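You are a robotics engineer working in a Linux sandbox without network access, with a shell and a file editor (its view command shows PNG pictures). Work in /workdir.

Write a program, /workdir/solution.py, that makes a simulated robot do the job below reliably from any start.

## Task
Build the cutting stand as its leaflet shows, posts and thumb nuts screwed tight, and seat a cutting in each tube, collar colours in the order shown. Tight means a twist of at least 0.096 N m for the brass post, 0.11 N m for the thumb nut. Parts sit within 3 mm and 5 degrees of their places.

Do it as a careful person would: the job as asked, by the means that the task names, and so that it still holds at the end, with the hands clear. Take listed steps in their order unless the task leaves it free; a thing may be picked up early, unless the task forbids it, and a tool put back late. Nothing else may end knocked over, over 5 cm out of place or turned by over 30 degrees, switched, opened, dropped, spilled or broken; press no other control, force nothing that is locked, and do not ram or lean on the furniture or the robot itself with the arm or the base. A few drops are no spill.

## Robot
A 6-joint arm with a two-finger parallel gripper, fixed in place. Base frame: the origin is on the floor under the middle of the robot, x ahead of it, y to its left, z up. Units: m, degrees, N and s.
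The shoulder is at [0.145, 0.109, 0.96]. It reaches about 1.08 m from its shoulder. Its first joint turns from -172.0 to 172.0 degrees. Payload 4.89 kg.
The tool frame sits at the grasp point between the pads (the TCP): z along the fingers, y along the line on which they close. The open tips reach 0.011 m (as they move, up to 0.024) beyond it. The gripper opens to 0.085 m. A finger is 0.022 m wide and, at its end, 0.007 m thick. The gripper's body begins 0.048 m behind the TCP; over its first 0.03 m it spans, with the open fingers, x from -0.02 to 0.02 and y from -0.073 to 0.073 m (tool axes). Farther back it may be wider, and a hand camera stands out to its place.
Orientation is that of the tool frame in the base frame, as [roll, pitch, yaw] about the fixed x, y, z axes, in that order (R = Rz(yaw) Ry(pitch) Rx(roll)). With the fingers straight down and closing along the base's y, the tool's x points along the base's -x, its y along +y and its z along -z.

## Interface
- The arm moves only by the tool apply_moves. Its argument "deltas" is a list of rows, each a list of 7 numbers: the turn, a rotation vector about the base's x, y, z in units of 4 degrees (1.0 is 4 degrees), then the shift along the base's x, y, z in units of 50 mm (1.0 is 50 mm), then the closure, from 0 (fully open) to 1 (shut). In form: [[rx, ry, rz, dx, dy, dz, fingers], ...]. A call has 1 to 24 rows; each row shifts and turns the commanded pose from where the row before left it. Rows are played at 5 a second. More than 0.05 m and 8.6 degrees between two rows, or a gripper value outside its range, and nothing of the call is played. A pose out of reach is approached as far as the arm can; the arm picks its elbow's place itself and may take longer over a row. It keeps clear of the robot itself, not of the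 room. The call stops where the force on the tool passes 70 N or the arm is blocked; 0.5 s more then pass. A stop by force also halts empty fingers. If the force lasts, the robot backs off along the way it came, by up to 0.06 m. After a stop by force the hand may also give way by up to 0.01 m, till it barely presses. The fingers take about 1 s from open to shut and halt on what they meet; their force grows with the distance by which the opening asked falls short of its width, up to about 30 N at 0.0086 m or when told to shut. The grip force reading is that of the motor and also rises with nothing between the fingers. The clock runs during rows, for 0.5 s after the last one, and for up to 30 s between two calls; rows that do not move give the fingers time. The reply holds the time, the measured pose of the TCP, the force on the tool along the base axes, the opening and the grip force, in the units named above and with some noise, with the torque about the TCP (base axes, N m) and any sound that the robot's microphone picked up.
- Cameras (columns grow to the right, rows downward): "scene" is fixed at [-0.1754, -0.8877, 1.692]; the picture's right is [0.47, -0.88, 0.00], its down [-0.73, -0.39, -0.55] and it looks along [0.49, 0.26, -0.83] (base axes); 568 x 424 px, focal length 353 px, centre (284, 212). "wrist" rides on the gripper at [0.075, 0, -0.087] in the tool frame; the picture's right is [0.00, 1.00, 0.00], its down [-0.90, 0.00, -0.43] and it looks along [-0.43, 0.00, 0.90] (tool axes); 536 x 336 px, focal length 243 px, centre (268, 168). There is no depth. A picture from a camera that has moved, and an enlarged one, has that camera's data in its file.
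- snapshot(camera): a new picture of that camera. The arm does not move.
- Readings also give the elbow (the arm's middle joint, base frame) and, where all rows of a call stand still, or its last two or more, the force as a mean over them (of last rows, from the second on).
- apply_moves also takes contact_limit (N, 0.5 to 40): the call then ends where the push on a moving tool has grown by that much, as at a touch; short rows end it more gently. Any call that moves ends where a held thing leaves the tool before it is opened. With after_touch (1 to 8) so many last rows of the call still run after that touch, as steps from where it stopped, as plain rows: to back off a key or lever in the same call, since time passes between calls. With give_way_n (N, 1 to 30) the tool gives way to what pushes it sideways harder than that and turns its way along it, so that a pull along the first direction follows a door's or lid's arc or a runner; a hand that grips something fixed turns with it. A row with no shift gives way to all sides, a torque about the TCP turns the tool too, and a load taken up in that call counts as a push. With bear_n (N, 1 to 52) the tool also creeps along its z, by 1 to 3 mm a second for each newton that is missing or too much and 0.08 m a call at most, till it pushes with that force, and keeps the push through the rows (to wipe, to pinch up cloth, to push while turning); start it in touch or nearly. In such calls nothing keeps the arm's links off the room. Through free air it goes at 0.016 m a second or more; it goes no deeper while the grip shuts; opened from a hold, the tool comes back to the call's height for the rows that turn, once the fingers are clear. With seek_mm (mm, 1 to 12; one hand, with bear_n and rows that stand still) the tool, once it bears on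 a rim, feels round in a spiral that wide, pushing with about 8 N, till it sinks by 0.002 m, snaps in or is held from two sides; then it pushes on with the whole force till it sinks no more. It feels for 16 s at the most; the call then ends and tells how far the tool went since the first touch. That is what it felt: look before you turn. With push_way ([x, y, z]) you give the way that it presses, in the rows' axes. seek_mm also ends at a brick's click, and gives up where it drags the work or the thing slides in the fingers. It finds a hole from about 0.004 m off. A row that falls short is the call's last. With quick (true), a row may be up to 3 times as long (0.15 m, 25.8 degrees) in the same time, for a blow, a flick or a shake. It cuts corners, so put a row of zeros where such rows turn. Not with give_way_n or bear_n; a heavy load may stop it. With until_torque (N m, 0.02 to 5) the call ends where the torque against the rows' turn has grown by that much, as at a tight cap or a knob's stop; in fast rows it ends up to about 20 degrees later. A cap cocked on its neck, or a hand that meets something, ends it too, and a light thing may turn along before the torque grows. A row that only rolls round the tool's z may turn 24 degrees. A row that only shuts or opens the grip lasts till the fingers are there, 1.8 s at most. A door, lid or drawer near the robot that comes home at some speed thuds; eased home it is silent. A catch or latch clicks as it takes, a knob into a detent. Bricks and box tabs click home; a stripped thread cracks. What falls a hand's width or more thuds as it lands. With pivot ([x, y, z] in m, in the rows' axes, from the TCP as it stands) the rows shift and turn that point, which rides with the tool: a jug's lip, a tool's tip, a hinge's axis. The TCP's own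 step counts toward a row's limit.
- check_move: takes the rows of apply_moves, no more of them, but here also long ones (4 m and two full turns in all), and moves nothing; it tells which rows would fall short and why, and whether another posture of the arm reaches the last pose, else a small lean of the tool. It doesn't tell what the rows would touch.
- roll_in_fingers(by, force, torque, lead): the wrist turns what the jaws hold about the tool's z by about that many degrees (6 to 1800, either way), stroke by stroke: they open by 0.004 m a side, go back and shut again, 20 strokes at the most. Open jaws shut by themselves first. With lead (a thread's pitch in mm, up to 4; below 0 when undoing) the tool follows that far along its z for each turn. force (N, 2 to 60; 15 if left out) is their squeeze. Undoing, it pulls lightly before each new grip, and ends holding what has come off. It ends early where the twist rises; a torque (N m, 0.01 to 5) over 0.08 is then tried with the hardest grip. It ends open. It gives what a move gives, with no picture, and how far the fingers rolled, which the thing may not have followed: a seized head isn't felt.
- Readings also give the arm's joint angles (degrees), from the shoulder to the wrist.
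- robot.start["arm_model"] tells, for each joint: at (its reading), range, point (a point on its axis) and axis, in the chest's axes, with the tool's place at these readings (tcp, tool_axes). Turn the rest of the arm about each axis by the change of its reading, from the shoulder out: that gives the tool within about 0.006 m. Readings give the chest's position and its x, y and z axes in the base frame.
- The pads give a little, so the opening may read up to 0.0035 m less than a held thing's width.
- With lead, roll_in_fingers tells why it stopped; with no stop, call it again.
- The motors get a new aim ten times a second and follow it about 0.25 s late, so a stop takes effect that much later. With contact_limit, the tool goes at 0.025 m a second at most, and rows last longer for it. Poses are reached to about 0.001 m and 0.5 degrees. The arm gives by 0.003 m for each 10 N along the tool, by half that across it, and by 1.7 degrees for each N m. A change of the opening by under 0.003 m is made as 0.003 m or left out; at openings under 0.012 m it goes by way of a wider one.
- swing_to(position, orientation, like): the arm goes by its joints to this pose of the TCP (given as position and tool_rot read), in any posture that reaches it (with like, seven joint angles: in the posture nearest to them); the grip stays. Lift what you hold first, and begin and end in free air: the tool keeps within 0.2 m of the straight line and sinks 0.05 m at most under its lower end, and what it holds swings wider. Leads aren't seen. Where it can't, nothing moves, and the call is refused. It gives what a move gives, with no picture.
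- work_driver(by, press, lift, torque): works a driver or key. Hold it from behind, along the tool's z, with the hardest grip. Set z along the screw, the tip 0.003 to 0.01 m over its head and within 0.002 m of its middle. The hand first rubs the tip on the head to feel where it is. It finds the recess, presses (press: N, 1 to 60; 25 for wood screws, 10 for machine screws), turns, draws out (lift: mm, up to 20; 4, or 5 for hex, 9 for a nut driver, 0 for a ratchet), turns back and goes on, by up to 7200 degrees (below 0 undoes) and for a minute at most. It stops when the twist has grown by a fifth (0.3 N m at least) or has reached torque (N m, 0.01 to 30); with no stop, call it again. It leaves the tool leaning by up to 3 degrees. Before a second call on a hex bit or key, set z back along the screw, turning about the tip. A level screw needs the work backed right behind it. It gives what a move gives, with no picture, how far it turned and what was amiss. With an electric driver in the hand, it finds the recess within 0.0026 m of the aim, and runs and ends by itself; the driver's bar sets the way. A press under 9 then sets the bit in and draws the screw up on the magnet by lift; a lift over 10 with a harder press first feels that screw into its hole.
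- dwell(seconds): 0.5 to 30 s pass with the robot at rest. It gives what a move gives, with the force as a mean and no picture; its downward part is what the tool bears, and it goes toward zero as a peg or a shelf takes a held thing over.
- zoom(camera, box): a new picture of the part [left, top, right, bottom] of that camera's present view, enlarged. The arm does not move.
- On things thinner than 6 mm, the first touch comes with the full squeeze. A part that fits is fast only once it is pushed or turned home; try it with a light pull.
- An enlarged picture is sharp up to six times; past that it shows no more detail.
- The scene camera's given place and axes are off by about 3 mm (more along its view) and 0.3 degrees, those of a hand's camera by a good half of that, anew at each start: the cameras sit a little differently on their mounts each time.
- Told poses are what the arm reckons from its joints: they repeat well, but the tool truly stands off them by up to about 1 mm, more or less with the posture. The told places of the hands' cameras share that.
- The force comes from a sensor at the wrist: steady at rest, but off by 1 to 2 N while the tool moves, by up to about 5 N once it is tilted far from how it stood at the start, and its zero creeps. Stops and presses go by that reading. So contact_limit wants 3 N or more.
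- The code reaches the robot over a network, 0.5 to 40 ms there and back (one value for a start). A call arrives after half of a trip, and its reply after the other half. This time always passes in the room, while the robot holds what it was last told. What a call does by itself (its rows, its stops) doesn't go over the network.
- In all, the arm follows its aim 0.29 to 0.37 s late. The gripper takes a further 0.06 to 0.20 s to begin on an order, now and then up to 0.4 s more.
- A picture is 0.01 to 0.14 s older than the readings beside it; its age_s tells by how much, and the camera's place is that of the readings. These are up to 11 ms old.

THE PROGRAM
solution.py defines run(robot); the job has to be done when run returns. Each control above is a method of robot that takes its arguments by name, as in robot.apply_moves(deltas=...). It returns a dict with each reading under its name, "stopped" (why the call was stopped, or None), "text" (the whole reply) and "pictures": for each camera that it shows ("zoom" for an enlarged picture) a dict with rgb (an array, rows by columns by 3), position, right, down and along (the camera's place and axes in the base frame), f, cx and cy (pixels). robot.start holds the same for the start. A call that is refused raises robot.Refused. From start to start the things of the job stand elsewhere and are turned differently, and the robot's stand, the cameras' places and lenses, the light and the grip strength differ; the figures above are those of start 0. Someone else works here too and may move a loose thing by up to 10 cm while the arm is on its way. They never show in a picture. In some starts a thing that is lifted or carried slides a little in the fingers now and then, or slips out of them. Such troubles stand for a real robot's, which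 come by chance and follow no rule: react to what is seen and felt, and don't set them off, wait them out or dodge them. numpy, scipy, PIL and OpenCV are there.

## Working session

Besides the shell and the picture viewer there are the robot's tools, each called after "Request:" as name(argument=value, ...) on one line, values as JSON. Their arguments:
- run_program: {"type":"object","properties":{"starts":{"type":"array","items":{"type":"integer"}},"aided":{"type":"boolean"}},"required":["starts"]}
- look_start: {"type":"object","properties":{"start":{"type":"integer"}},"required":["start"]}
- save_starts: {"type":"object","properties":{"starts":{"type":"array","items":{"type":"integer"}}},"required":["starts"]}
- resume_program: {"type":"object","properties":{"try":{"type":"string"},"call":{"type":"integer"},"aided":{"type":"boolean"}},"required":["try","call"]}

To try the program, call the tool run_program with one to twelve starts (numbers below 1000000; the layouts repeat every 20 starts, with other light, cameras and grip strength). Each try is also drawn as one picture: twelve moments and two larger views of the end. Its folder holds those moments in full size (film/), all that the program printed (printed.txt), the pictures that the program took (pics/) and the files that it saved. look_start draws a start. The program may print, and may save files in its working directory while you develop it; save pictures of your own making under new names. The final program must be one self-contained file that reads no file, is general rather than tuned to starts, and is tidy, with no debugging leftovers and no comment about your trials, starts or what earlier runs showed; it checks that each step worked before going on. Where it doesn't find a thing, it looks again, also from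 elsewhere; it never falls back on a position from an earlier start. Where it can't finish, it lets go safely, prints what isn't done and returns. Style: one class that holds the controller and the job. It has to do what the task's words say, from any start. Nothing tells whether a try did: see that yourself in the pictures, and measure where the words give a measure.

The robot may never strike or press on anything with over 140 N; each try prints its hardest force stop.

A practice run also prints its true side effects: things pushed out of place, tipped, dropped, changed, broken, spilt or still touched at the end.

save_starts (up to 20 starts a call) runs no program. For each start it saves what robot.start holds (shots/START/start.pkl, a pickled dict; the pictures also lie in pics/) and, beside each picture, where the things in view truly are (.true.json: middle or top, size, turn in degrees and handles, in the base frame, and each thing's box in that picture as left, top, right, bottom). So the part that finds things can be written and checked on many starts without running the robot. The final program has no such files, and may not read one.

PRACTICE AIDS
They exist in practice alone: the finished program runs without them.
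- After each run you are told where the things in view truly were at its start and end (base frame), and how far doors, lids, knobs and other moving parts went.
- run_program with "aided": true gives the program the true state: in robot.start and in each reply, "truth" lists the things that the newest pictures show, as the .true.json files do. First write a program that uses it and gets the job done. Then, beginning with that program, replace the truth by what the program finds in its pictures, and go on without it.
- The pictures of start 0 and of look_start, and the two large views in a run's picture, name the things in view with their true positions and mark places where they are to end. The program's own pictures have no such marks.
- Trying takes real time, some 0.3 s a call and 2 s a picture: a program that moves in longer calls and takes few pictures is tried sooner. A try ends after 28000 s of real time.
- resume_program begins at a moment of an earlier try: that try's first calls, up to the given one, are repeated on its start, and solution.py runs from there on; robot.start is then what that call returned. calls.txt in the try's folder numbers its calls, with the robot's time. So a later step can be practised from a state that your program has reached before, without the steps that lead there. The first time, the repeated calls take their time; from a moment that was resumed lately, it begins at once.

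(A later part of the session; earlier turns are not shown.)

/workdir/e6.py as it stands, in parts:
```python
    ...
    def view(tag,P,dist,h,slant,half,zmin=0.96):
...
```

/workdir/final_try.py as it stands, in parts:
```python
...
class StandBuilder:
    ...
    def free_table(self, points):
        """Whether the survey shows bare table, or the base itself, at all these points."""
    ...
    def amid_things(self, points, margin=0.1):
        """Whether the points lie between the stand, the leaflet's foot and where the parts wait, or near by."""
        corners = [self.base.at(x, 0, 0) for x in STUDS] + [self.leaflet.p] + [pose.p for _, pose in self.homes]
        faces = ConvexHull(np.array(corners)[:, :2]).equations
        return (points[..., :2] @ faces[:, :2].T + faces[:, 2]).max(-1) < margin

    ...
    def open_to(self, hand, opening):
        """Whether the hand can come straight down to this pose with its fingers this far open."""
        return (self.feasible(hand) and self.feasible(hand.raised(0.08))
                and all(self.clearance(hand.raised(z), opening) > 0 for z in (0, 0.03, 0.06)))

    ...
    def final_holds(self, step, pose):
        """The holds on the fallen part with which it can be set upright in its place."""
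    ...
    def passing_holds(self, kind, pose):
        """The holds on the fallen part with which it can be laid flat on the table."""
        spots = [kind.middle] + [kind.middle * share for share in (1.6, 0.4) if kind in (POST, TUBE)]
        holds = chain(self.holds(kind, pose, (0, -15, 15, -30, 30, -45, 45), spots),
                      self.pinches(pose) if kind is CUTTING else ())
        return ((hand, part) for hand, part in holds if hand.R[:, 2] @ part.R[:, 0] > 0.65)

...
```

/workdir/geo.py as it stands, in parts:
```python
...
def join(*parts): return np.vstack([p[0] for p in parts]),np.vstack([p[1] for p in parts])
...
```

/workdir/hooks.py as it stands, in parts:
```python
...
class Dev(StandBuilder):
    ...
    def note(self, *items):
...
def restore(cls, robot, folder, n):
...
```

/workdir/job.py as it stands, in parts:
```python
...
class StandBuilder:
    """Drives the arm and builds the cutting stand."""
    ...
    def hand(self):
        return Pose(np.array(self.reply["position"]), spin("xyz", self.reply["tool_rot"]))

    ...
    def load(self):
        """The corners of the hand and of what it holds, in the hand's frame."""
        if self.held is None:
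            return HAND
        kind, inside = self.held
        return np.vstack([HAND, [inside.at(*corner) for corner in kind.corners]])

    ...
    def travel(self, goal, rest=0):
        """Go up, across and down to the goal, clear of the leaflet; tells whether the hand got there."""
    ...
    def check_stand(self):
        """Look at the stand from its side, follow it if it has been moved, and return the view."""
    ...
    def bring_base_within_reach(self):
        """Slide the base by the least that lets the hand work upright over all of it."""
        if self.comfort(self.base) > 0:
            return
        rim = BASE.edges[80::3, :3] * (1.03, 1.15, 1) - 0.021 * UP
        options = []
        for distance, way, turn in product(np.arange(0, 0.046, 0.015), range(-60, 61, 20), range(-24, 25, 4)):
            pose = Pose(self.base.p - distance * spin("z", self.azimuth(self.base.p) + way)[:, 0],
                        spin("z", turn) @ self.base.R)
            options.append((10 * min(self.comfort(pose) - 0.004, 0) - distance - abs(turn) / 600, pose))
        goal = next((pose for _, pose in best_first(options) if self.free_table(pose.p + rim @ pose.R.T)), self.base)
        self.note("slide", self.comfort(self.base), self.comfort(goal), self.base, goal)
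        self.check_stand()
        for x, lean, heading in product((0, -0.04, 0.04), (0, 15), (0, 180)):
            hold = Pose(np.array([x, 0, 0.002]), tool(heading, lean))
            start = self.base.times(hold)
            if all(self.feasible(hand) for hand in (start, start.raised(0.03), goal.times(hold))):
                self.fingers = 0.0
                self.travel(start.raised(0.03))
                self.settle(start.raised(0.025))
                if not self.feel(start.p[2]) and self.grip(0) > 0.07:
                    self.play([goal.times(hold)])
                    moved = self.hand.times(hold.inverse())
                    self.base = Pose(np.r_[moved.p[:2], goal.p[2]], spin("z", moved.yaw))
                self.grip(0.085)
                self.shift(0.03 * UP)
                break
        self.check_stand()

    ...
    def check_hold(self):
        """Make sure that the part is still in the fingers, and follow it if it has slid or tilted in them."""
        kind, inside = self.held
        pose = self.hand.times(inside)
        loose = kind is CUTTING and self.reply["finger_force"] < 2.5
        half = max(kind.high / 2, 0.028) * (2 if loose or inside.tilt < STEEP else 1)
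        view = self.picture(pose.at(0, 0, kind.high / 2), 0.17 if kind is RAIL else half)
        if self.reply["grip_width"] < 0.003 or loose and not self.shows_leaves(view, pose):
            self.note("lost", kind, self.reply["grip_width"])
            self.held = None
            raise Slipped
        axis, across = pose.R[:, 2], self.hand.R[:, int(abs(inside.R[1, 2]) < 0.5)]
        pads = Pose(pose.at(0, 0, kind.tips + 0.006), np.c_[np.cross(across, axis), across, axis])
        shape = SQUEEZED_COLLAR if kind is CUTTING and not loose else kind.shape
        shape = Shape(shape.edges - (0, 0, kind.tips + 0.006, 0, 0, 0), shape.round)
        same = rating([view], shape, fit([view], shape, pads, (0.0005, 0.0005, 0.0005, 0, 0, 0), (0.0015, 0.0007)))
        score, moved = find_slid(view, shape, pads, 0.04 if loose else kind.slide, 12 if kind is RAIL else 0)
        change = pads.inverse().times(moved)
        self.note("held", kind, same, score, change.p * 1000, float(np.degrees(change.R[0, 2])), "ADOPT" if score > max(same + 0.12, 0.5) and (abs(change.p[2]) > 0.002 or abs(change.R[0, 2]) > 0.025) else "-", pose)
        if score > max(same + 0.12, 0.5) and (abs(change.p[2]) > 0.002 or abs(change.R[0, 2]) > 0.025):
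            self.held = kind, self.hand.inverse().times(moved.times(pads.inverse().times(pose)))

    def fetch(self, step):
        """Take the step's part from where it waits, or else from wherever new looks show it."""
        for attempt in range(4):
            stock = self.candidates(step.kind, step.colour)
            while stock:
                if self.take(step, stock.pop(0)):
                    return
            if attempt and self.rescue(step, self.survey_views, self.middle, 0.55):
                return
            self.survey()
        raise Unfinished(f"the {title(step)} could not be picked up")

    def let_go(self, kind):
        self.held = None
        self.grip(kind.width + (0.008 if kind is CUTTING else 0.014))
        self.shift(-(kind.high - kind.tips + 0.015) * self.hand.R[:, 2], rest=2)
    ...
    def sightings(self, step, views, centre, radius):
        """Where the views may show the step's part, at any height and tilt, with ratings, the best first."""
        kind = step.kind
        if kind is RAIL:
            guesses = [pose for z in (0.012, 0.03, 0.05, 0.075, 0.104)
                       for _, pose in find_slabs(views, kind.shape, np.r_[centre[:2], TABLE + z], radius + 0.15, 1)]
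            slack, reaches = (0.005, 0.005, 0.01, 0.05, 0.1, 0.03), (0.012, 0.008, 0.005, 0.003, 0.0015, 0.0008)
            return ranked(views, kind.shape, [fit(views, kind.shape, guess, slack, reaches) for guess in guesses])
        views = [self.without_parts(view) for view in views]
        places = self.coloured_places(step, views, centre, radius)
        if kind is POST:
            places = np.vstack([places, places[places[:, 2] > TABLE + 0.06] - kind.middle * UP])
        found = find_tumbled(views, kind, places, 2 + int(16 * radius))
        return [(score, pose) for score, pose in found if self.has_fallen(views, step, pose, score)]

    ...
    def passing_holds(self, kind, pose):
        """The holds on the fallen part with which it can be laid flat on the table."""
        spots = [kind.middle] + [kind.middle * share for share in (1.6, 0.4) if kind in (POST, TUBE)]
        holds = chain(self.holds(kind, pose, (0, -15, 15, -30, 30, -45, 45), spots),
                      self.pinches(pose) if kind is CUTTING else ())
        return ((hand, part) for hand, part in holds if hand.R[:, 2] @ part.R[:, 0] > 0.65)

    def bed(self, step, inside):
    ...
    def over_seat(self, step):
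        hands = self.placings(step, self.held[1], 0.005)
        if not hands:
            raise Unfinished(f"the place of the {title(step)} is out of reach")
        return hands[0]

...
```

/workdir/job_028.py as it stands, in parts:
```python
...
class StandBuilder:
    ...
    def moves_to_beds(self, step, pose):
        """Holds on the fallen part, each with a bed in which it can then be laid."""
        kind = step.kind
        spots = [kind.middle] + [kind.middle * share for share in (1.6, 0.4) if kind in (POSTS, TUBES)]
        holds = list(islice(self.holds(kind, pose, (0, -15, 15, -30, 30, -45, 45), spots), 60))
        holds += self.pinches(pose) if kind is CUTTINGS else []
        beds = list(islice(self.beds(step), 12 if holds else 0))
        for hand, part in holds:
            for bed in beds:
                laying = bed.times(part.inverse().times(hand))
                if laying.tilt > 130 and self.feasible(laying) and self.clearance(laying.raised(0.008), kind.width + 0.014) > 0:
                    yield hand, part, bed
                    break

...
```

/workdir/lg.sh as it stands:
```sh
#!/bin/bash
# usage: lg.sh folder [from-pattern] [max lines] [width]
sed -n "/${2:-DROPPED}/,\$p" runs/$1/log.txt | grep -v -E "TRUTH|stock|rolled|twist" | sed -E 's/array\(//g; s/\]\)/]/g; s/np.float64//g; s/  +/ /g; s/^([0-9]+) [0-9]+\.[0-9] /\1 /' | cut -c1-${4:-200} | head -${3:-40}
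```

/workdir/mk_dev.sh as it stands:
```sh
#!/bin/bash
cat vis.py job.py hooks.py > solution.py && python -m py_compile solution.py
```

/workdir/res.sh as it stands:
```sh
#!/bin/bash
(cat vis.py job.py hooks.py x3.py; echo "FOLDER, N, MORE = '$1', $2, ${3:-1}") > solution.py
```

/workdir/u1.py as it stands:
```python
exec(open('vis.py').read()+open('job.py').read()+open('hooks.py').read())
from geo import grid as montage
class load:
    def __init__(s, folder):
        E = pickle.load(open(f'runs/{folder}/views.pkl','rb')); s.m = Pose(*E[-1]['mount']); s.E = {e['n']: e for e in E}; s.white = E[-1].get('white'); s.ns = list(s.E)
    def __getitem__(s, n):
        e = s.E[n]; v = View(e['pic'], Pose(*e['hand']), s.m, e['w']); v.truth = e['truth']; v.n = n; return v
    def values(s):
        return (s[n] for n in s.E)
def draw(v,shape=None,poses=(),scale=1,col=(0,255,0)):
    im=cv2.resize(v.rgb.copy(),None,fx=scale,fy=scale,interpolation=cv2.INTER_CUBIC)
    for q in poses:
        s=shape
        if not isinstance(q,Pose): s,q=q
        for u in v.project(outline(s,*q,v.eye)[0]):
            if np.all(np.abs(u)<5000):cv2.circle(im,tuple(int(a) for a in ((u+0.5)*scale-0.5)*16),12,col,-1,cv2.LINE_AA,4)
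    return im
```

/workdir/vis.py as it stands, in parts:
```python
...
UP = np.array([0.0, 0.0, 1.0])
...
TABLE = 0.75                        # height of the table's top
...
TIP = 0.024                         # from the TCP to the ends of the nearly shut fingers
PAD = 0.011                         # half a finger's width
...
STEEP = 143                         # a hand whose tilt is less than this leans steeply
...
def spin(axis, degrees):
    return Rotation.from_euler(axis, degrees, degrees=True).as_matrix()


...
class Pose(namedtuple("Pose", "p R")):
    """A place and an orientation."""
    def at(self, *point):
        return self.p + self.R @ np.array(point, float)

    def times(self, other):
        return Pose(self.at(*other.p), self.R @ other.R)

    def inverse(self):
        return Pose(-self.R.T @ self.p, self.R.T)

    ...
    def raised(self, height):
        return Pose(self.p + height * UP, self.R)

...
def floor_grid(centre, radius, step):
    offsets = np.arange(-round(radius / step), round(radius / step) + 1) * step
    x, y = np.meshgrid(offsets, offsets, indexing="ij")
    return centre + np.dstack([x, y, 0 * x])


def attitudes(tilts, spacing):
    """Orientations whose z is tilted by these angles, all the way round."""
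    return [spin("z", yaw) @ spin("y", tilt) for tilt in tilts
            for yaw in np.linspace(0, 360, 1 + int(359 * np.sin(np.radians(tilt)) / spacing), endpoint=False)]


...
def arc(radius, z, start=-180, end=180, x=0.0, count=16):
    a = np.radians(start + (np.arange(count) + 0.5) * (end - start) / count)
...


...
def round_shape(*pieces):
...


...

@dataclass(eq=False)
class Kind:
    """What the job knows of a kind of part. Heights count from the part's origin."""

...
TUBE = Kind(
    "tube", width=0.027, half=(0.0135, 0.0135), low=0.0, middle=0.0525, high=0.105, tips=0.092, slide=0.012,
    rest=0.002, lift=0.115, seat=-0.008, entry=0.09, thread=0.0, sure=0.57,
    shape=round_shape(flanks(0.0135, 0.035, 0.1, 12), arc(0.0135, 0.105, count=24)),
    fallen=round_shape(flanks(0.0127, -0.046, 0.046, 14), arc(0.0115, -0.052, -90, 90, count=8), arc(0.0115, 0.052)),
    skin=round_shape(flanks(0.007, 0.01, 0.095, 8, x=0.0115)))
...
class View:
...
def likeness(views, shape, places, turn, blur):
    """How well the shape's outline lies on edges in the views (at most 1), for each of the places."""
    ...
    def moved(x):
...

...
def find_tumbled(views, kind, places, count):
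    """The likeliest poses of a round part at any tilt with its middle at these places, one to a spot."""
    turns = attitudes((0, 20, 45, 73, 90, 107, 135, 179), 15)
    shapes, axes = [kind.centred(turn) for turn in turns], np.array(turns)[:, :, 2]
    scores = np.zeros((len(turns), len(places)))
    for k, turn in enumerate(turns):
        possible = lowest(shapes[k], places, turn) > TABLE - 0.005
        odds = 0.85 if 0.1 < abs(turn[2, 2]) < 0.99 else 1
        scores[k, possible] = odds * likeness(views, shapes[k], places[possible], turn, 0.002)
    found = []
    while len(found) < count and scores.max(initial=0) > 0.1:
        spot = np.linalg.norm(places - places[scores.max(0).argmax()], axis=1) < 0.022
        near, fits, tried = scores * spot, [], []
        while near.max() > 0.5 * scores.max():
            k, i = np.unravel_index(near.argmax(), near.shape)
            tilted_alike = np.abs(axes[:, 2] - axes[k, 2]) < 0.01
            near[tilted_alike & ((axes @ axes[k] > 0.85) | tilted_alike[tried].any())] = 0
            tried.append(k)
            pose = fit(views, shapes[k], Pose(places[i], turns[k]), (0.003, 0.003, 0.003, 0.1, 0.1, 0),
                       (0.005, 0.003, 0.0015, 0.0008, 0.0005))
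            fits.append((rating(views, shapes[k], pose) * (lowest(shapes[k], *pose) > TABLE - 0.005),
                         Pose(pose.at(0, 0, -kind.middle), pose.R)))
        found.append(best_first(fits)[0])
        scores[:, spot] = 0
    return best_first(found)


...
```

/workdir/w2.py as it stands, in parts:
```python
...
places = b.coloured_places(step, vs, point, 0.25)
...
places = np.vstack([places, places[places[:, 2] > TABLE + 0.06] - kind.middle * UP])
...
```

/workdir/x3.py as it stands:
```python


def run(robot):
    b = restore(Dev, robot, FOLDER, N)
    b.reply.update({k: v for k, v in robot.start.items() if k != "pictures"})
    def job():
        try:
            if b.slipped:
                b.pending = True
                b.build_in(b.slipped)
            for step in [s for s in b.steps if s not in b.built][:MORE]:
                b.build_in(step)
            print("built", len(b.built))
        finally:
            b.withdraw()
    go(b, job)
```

```bash
cd /workdir && python - <<'EOF'
def edit(path, pairs):
    s = open(path).read()
    for a, b in pairs:
        assert s.count(a) == 1, (s.count(a), a)
        s = s.replace(a, b)
    open(path, "w").write(s)
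edit("vis.py", [
('''

@dataclass(eq=False)''', '''TUBE_FOOT = round_shape(arc(0.0122, 0.0005, -60, 60, count=10), arc(0.0135, 0.006, 45, 95, count=4),
                        arc(0.0135, 0.006, -95, -45, count=4))


@dataclass(eq=False)'''),
('''    """The likeliest poses of a round part at any tilt with its middle at these places, one to a spot."""
    turns = attitudes((0, 20, 45, 73, 90, 107, 135, 179), 15)
''', '''    """The likeliest poses of a round part at any tilt with its middle at these places, one to a spot.

    The spots are chosen in turn by the outline and by the order of the places.
    """
    turns = attitudes((0, 20, 45, 73, 90, 107, 121, 140, 179), 15)
'''),
('''        spot = np.linalg.norm(places - places[scores.max(0).argmax()], axis=1) < 0.022
        near, fits, tried = scores * spot, [], []
        while near.max() > 0.5 * scores.max():
''', '''        chosen = (scores.max(0) > 0.1 if len(found) % 2 else scores.max(0)).argmax()
        spot = np.linalg.norm(places - places[chosen], axis=1) < 0.022
        near, fits, tried = scores * spot, [], []
        while near.max() > 0.5 * scores[:, spot].max():
'''),
])
edit("job.py", [
('''        """Make sure that the part is still in the fingers, and follow it if it has slid or tilted in them."""''',
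 '''        """Make sure that the part is still in the fingers, follow it if it has slid in them, and return the view."""'''),
('''            self.held = kind, self.hand.inverse().times(moved.times(pads.inverse().times(pose)))
''', '''            self.held = kind, self.hand.inverse().times(moved.times(pads.inverse().times(pose)))
        return view

    def follow_foot(self, views):
        """Follow the held tube if these views show that its foot has swung about the fingers."""
        kind, inside = self.held
        axis, side = inside.R[:, 2], np.array([0, 1, 0])
        shifts = np.array([x * np.cross(side, axis) + y * side
                           for x in np.linspace(-0.016, 0.016, 81) for y in np.linspace(-0.002, 0.002, 9)])
        scores = np.mean([likeness([view], TUBE_FOOT, view.carrier.p + (inside.p + shifts) @ view.carrier.R.T,
                                   view.carrier.R @ inside.R, 0.0005) for view in views], 0)
        shift = shifts[scores.argmax()]
        self.note("foot", float(scores.max()), (shift * 1000).round(1), float(scores[np.linalg.norm(shifts, axis=1) < 0.002].max()))
        if scores.max() > max(0.45, scores[np.linalg.norm(shifts, axis=1) < 0.002].max() + 0.08):
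            swing = Rotation.from_rotvec(np.cross(shift, axis) / (kind.tips + 0.006)).as_matrix()
            self.held = kind, Pose(inside.p + shift, swing @ inside.R)
'''),
('''        self.check_stand()
        self.check_hold()
        if not self.travel(self.over_seat(step).raised(kind.entry + 0.022), 2):
            return False
        self.check_hold()
''', '''        self.check_stand()
        views = [self.check_hold()]
        if not self.travel(self.over_seat(step).raised(kind.entry + 0.022), 2):
            return False
        views.append(self.check_hold())
        if kind is TUBE and self.held[1].tilt > STEEP:
            self.follow_foot(views)
'''),
("found = find_tumbled(views, kind, places, 2 + int(16 * radius))", "found = find_tumbled(views, kind, places, 2 + int(24 * radius))"),
])
EOF
sed -n 165,172p vis.py
cat > w6.py <<'EOF'
exec(open('u1.py').read())
import glob
for folder in sorted(glob.glob('runs/034_*')) + sorted(glob.glob('runs/029_*')) + sorted(glob.glob('runs/032_*')):
    L = load(folder[5:])
    ns = [n for n in L.ns if L.E[n]['held'] and L.E[n]['held'][0] == 'tube']
    pairs = [(a, b) for a, b in zip(ns, ns[1:]) if a - 1 in L.E and b - a <= 4]
    out = []
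    for a, b in pairs[:9]:
        me = StandBuilder.__new__(StandBuilder); me.held = TUBE, Pose(*L.E[b]['held'][1]); before = me.held[1]
        me.note = lambda *i: out.append(f"[{b} t{180-before.tilt:.0f}] {i[1]:.2f}/{i[3]:.2f} {i[2][0]:.1f},{i[2][1]:.1f}")
        me.follow_foot([L[a], L[b]])
        if me.held[1] is not before: out[-1] += " ADOPT"
    print(folder[5:], "; ".join(out))
EOF
python w6.py; python w2.py | sed -n 8,10p
```

```text
NUT_NECK = round_shape(arc(0.008, 0), arc(0.0038, 0, count=10))
TUBE_ENDS = round_shape(arc(0.0125, 0, count=24), arc(0.0115, -0.099), arc(0.0105, -0.105, count=8))
TUBE_FOOT = round_shape(arc(0.0122, 0.0005, -60, 60, count=10), arc(0.0135, 0.006, 45, 95, count=4),
                        arc(0.0135, 0.006, -95, -45, count=4))


@dataclass(eq=False)
class Kind:
034_start140 
034_start141 [210 t0] 0.72/0.72 0.0,0.0; [249 t0] 0.61/0.61 0.0,0.5; [273 t0] 0.66/0.66 -0.0,-0.5; [295 t0] 0.70/0.70 0.0,0.5; [318 t0] 0.71/0.71 -0.0,-1.5
034_start142 [196 t0] 0.76/0.76 0.4,0.5; [217 t0] 0.73/0.73 0.0,0.5; [242 t0] 0.73/0.73 0.4,0.5; [267 t0] 0.80/0.80 0.4,0.0; [299 t0] 0.80/0.80 0.8,0.5
034_start143 [178 t0] 0.81/0.81 0.4,0.0; [205 t0] 0.72/0.72 0.0,0.5; [229 t0] 0.69/0.69 0.0,0.0; [250 t0] 0.73/0.73 0.0,0.5; [275 t0] 0.76/0.76 0.8,0.5
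034_start152 [192 t0] 0.72/0.72 -0.8,0.5; [214 t0] 0.75/0.75 -0.4,0.5; [235 t0] 0.74/0.74 0.4,0.5; [259 t0] 0.77/0.77 0.0,0.5; [282 t0] 0.79/0.79 0.4,0.5
034_start153 [227 t0] 0.73/0.73 0.0,0.5; [250 t0] 0.67/0.67 0.0,0.5; [275 t0] 0.66/0.66 0.0,0.5; [323 t13] 0.61/0.43 5.4,-2.0 ADOPT; [339 t13] 0.61/0.38 8.6,0.0 ADOPT; [357 t13] 0.60/0.37 8.6,-1.0 ADOPT; [372 t13] 0.57/0.33 9.0,0.0 ADOPT; [388 t13] 0.75/0.35 10.5,-0.5 ADOPT; [403 t13] 0.59/0.31 8.2,0.0 ADOPT
034_start154 [196 t0] 0.67/0.67 -1.6,0.5; [218 t0] 0.71/0.71 0.0,0.5; [242 t0] 0.63/0.63 -0.4,0.0; [263 t0] 0.67/0.67 -1.2,-0.5; [286 t0] 0.66/0.66 -0.0,-0.5
034_start155 [192 t0] 0.72/0.72 0.0,0.5; [216 t0] 0.76/0.76 -0.0,-0.5; [241 t0] 0.71/0.71 0.8,-0.5; [263 t0] 0.76/0.76 0.0,0.0; [286 t0] 0.78/0.78 1.2,0.0
034_start156 [211 t0] 0.70/0.70 0.0,0.5; [236 t0] 0.70/0.70 -0.4,0.5; [261 t0] 0.65/0.65 0.0,0.0; [294 t0] 0.74/0.74 0.4,0.0; [317 t0] 0.77/0.77 0.4,0.5
034_start157 [198 t0] 0.76/0.76 0.8,0.5; [221 t0] 0.76/0.76 0.0,0.5; [248 t0] 0.68/0.68 0.4,-0.5; [271 t0] 0.73/0.73 0.4,0.5; [295 t0] 0.66/0.66 -0.4,0.5
034_start158 [193 t0] 0.72/0.72 0.4,0.0; [220 t0] 0.71/0.71 0.0,1.0; [244 t0] 0.72/0.72 -0.4,-1.0; [266 t0] 0.77/0.77 0.4,1.0; [289 t0] 0.79/0.79 0.0,0.5
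034_start159 [223 t0] 0.70/0.70 -0.4,0.0; [245 t0] 0.78/0.78 -0.4,0.5; [269 t0] 0.76/0.76 0.0,0.0; [291 t0] 0.71/0.71 0.0,0.0; [313 t4] 0.68/0.68 -0.8,0.5
029_start132 [240 t0] 0.73/0.73 0.4,0.5; [265 t0] 0.71/0.71 0.8,0.5; [289 t0] 0.72/0.72 0.4,0.5; [368 t0] 0.68/0.68 0.8,-0.5
029_start133 
029_start134 
029_start135 [226 t0] 0.77/0.77 0.0,0.0; [249 t0] 0.78/0.78 0.4,0.0; [276 t0] 0.71/0.71 -0.4,0.0; [339 t0] 0.80/0.80 0.0,0.0
029_start136 [223 t0] 0.69/0.69 0.4,-0.5; [245 t0] 0.66/0.66 0.4,0.5; [271 t0] 0.73/0.73 0.0,0.5; [357 t45] 0.49/0.49 -0.3,0.0; [384 t0] 0.80/0.80 0.4,-0.5
029_start137 
029_start138 [278 t0] 0.77/0.77 -0.0,-0.5; [299 t0] 0.68/0.68 0.0,0.5; [325 t0] 0.75/0.75 0.4,-0.5; [351 t0] 0.67/0.67 0.0,0.0; [413 t46] 0.48/0.48 0.8,1.5
029_start139 
032_start135 [358 t46] 0.51/0.51 -0.3,1.0
0.29 [ 0.494 -0.616  0.842] 124 0.0846133667364089 [ True] False
[(np.float64(0.6212610681695906), Pose(p=array([ 0.3727, -0.6981,  0.7946]), R=array([[ 0.2735, -0.7858, -0.5547],
       [-0.3782, -0.6181,  0.6891],
```

```bash
cd /workdir && sed -i 's/for y in np.linspace(-0.002, 0.002, 9)\])/for y in np.linspace(-0.003, 0.003, 13)])/' job.py && ./res.sh 034_start140 76 0 && python -m py_compile solution.py
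```

```text
(no output)
```

Request:
resume_program(try="034_start140", call=76, aided=true)

```text
start 140: the program ran to its end; ended at 697 s after 116 calls; force stops 0; side effects: none; picture: runs/035_start140/film.png
truly, at the start (base frame, m): stand base middle [0.382, -0.711, 0.767], turned -134.0 degrees; tube rail middle [0.074, -0.941, 0.788], turned -45.0 degrees; glass tube middle [0.44, -0.412, 0.826], turned -135.0 degrees; pothos cutting middle [0.65, -0.464, 0.844], turned -45.0 degrees; glass tube middle [0.484, -0.455, 0.826], turned -135.0 degrees; inch plant cutting middle [0.518, -0.333, 0.843], turned -45.0 degrees; glass tube middle [0.528, -0.499, 0.826], turned -135.0 degrees; mint cutting middle [0.694, -0.508, 0.839], turned -45.0 degrees; glass tube middle [0.572, -0.543, 0.826], turned -135.0 degrees; coleus cutting middle [0.562, -0.377, 0.842], turned -45.0 degrees; glass tube middle [0.616, -0.586, 0.826], turned -135.0 degrees; pilea cutting middle [0.608, -0.419, 0.84], turned -45.0 degrees; brass post middle [0.141, -0.817, 0.819], turned -135.0 degrees; brass post middle [0.205, -0.881, 0.819], turned -135.0 degrees; thumb nut middle [0.069, -0.826, 0.782], turned -135.0 degrees; thumb nut middle [0.133, -0.889, 0.782], turned -135.0 degrees
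truly, at the end (base frame, m): stand base middle [0.382, -0.711, 0.767], turned -134.0 degrees; tube rail middle [0.074, -0.941, 0.788], turned -45.0 degrees; glass tube middle [0.44, -0.412, 0.826], turned -135.0 degrees; pothos cutting middle [0.65, -0.464, 0.844], turned -45.0 degrees; glass tube middle [0.484, -0.455, 0.826], turned -135.0 degrees; inch plant cutting middle [0.518, -0.333, 0.843], turned -45.0 degrees; glass tube middle [0.528, -0.499, 0.826], turned -135.0 degrees; mint cutting middle [0.694, -0.508, 0.839], turned -45.0 degrees; glass tube middle [0.572, -0.543, 0.826], turned -135.0 degrees; coleus cutting middle [0.562, -0.377, 0.842], turned -45.0 degrees; glass tube middle [0.616, -0.586, 0.826], turned -135.0 degrees; pilea cutting middle [0.608, -0.419, 0.84], turned -45.0 degrees; brass post middle [0.48, -0.61, 0.818], turned -90.0 degrees; brass post middle [0.283, -0.812, 0.818], turned 86.0 degrees; thumb nut middle [0.069, -0.826, 0.782], turned -135.0 degrees; thumb nut middle [0.133, -0.889, 0.782], turned -135.0 degrees
built 2
191 calls 697.1 s 122 cpu
```

```bash
cd /workdir && ./lg.sh 035_start140 "STATE" 50 170; ./res.sh 034_start153 292 0
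```

```text
76 STATE 1 
76 SLIPPED post [ 0.3866 -0.7153 0.9993]
76 STATE 1 slipped
84 sighted [((0.7), [ 0.333, -0.651, 0.761], 61), ((0.48), [ 0.389, -0.709, 0.803], 122)]
92 examined post 0.797 [ 0.3732 -0.6975 0.7947] yaw -42.5 tilt 117.8 way 130 ERR [0.1 0.2 0.4] tyaw -155.0 ttilt 117
92 bed post None None 0.000
100 examined post 0.797 [ 0.3732 -0.6976 0.7945] yaw -42.5 tilt 117.8 way 130 ERR [0.2 0. 0.3] tyaw -155.0 ttilt 117
100 bed post None None 0.000
108 examined post 0.797 [ 0.3733 -0.6975 0.795 ] yaw -42.5 tilt 118.0 way 130 ERR [0.3 0.1 0.6] tyaw -155.0 ttilt 117
108 bed post None None 0.000
116 examined post 0.789 [ 0.3729 -0.6974 0.7947] yaw -42.6 tilt 118.1 way 130 ERR [-0. 0.2 0.2] tyaw -155.0 ttilt 117
116 bed post None None 0.000
124 examined post 0.787 [ 0.373 -0.6974 0.795 ] yaw -42.5 tilt 117.7 way 130 ERR [-0. 0.3 0.8] tyaw -155.0 ttilt 117
124 bed post [ 0.3547 -0.6387 0.759 ] -160.000 15.000
136 grip post 0.018 27.800 [-1.2, 0.0, -0.8]
152 examined post 0.769 [ 0.353 -0.6379 0.7591] yaw -162.0 tilt 89.7 way -159 ERR [ 0.5 -0.3 0.4] tyaw -69.0 ttilt 90
152 final hold post 45.000
162 grip post 0.018 27.900 [-1.0, -1.1, -2.5]
165 stand 0.938 [ 0.3815 -0.7103 0.7724] yaw -134.0 tilt 0.0 ERR [ 0.5 -0.3 0.4] tyaw -134.0 ttilt 0
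166 held post 0.859 0.857 [1.3 0.1 0.1] 0.000 - [ 0.3633 -0.6925 0.9421] yaw -43.4 tilt 44.7 way -44 ERR [-0. 0.4 -0.4] tyaw 77.0 ttilt 45 w 0.0181
168 held post 0.894 0.858 [0.7 0.1 0.5] 0.000 - [ 0.2833 -0.8117 0.8062] yaw -44.1 tilt 0.2 ERR [ 0.7 -0.4 -0.2] tyaw 86.0 ttilt 1 w 0.0181
172 lowered post 0 [-0.0002 0.0002 0.0038] [-2.1, -0.4, -1.8] True
174 started 0.000 [0.7, 3.2, -1.6] 104.800
189 placed post 0.830 [ 0.2834 -0.8117 0.7724] yaw -134.2 tilt 0.0 ERR [ 0.4 0.3 -0.1] tyaw 86.0 ttilt 0 [-0.0312 0.0719 0. ]
```

Request:
resume_program(try="034_start153", call=292, aided=true)

```text
start 153: the program ran to its end; ended at 1123 s after 43 calls; force stops 0; side effects: none; picture: runs/036_start153/film.png
truly, at the start (base frame, m): stand base middle [0.4, -0.677, 0.767], turned -134.0 degrees; tube rail middle [0.113, -0.908, 0.788], turned -45.0 degrees; glass tube middle [0.459, -0.386, 0.826], turned -130.0 degrees; pothos cutting middle [0.672, -0.422, 0.844], turned -40.0 degrees; glass tube middle [0.506, -0.426, 0.826], turned -130.0 degrees; inch plant cutting middle [0.531, -0.301, 0.843], turned -40.0 degrees; glass tube middle [0.553, -0.466, 0.826], turned -130.0 degrees; mint cutting middle [0.719, -0.462, 0.839], turned -40.0 degrees; glass tube middle [0.6, -0.507, 0.826], turned -130.0 degrees; coleus cutting middle [0.578, -0.342, 0.842], turned -40.0 degrees; glass tube middle [0.648, -0.547, 0.826], turned -130.0 degrees; pilea cutting middle [0.626, -0.38, 0.84], turned -40.0 degrees; brass post middle [0.18, -0.784, 0.819], turned -135.0 degrees; brass post middle [0.243, -0.847, 0.819], turned -135.0 degrees; thumb nut middle [0.107, -0.793, 0.782], turned -135.0 degrees; thumb nut middle [0.171, -0.856, 0.782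], turned -135.0 degrees
truly, at the end (base frame, m): stand base middle [0.4, -0.677, 0.767], turned -133.0 degrees; tube rail middle [0.401, -0.677, 0.848], turned -133.0 degrees; glass tube middle [0.469, -0.605, 0.816], turned 140.0 degrees; glass tube middle [0.435, -0.641, 0.816], turned 140.0 degrees; inch plant cutting middle [0.53, -0.302, 0.843], turned -40.0 degrees; glass tube middle [0.4, -0.677, 0.816], turned 139.0 degrees; glass tube middle [0.366, -0.714, 0.816], turned 52.0 degrees; coleus cutting middle [0.577, -0.342, 0.842], turned -41.0 degrees; glass tube middle [0.648, -0.546, 0.826], turned -130.0 degrees; pilea cutting middle [0.626, -0.381, 0.84], turned -41.0 degrees; brass post middle [0.497, -0.574, 0.818], turned -96.0 degrees; brass post middle [0.303, -0.779, 0.818], turned -100.0 degrees; thumb nut middle [0.497, -0.574, 0.862], turned -98.0 degrees; thumb nut middle [0.303, -0.779, 0.862], turned -105.0 degrees; cutting stand leaflet middle [0.558, -0.872, 0.883], turned -137.0 degrees; rail tray middle [0.155, -0.865, 0.766], turned -135.0 degrees
built 9
334 calls 1123.2 s 30 cpu
```

```bash
cd /workdir && ./lg.sh 036_start153 "examined" 12 170; cat > w7.py <<'EOF'
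exec(open('u1.py').read())
b = restore(Dev, None, '034_start140', 76)
step = b.slipped; kind = step.kind; b.held = None
pose = Pose(np.array([0.3732, -0.6975, 0.7947]), spin("z", 130) @ spin("y", 117.8))
holds = list(b.passing_holds(kind, pose)); print(len(holds))
for hand, part in holds[:40]:
    inside = hand.inverse().times(part)
    print(round(180-hand.tilt), round(hand.yaw), inside.p.round(3), round(inside.tilt), round(hand.R[:,2] @ part.R[:,0], 2))
lengthwise = np.arange(kind.low - 0.015, kind.high + 0.02, 0.012)
outskirts = np.array(list(product([0], (-0.022, 0, 0.022), lengthwise)))
spots = floor_grid(np.r_[b.base.p[:2], TABLE + kind.width / 2], 0.24, 0.02).reshape(-1, 3)
spots = sorted(spots[b.amid_things(spots, 0.02)], key=lambda spot: np.linalg.norm(spot - b.base.p))
cnt = Counter(); T = Counter(); good = []
for spot, heading in product(spots, range(0, 360, 20)):
    turn = spin("z", heading) @ spin("y", 90)
    bed = Pose(spot - kind.middle * turn[:, 2], turn)
    ground = bed.p + outskirts @ turn.T - kind.width / 2 * UP
    strays = (Pose(bed.at(0, y, z), turn) for y, z in product((-0.005, 0.005), repeat=2))
    cnt['all'] += 1
    t = time.time(); ok = not any(map(b.on_stand, ground)); T['stand'] += time.time() - t
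    if not ok: continue
    cnt['off'] += 1
    t = time.time(); ok = b.free_table(ground[::2]); T['free'] += time.time() - t
    if not ok: continue
    cnt['free'] += 1
    t = time.time(); ok = all(next(b.final_holds(step, stray), None) for stray in strays); T['final'] += time.time() - t
    if not ok: continue
    cnt['final'] += 1; good.append(bed)
print(cnt, T)
for hand, part in holds[:16]:
    inside = hand.inverse().times(part); t = time.time()
    print(sum(b.open_to(bed.times(inside.inverse()).raised(0.008), kind.width + 0.014) for bed in good), end=" ")
print(time.time() - t)
EOF
python w7.py
```

```text
310 examined tube 0.640 [ 0.5985 -0.5121 0.7748] yaw 79.7 tilt 16.7 way 56 ERR [ 0.9 -0.6 -1.9] tyaw -119.0 ttilt 17
310 final hold tube 15.000
318 grip tube 0.027 41.300 [0.5, 1.2, 0.8]
321 stand 0.813 [ 0.4008 -0.6766 0.77 ] yaw -133.3 tilt 0.0 ERR [ 0.8 0.4 -2. ] tyaw -133.0 ttilt 0
322 held tube 0.715 0.715 [-0.7 0.4 0.4] 0.000 - [ 0.3951 -0.6729 0.9359] yaw -43.0 tilt 1.3 ERR [-0.4 -0.3 1.7] tyaw 142.0 ttilt 1 w 0.0268
324 held tube 0.713 0.739 [-0.2 0.3 -0.2] -0.000 - [ 0.3658 -0.7119 0.8735] yaw -133.4 tilt 0.5 ERR [ 0.3 -0.9 2. ] tyaw 52.0 ttilt 1 w 0.0268
324 foot 0.745 [ 0.4 1.5 -0. ] 0.745
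328 lowered tube 0 [-0.0003 0.0004 0.0032] [1.9, 0.5, -0.5] True
329 lowered tube 1 [-0. 0.0004 0. ] [1.2, 0.9, 0.6] True
332 placed tube 0.586 [ 0.3661 -0.7133 0.762 ] yaw -133.5 tilt 0.0 ERR [ 0.1 0.7 -1.5] tyaw 52.0 ttilt 0 [ 0.7 -0.3 0. ]
20
0 -50 [ 0.05   0.    -0.016] 62 0.88
0 130 [-0.05   0.    -0.016] 62 0.88
0 -50 [ 0.012 -0.     0.004] 62 0.88
0 130 [-0.012  0.     0.004] 62 0.88
15 -50 [ 0.052  0.    -0.001] 77 0.98
15 130 [-0.052 -0.    -0.001] 77 0.98
15 -50 [0.011 0.    0.008] 77 0.98
15 130 [-0.011 -0.     0.008] 77 0.98
15 -50 [ 0.043 -0.    -0.027] 47 0.73
15 130 [-0.043 -0.    -0.027] 47 0.73
15 -50 [ 0.012 -0.     0.001] 47 0.73
15 130 [-0.012  0.     0.001] 47 0.73
30 -50 [ 0.052 -0.     0.014] 92 1.0
30 130 [-0.052  0.     0.014] 92 1.0
30 -50 [ 0.01  -0.     0.013] 92 1.0
30 130 [-0.01   0.     0.013] 92 1.0
45 -50 [ 0.052 -0.     0.031] 107 0.96
45 130 [-0.052 -0.     0.031] 107 0.96
45 -50 [ 0.012 -0.     0.019] 107 0.96
45 130 [-0.012 -0.     0.019] 107 0.96
Counter({'all': 7362, 'off': 4149, 'free': 1291, 'final': 978}) Counter({'final': 63.13856863975525, 'free': 4.385331153869629, 'stand': 1.415717363357544})
0 0 0 0 861 922 788 891 535 741 392 617 900 924 847 918 3.005420684814453
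```

```bash
cd /workdir && cat > ed.py <<'EOF'
def edit(path, pairs):
    s = open(path).read()
    for a, b in pairs:
        assert s.count(a) == 1, (s.count(a), a)
        s = s.replace(a, b)
    open(path, "w").write(s)
EOF
python - <<'EOF'
from ed import edit
edit("job.py", [
('''        return ((hand, part) for hand, part in holds if hand.R[:, 2] @ part.R[:, 0] > 0.65)
''', '''        for hand, part in holds:
            deepest = max(part.inverse().at(*hand.at(x, 0, TIP))[0] for x in (-PAD, PAD))
            if hand.R[:, 2] @ part.R[:, 0] > 0.65 and deepest < kind.width / 2 + 0.007:
                yield hand, part
'''),
])
EOF
python w7.py 2>&1 | head -4; ./mk_dev.sh; cp vis.py vis_037.py; cp job.py job_037.py
```

```text
16
15 -50 [ 0.052  0.    -0.001] 77 0.98
15 130 [-0.052 -0.    -0.001] 77 0.98
15 -50 [0.011 0.    0.008] 77 0.98
```

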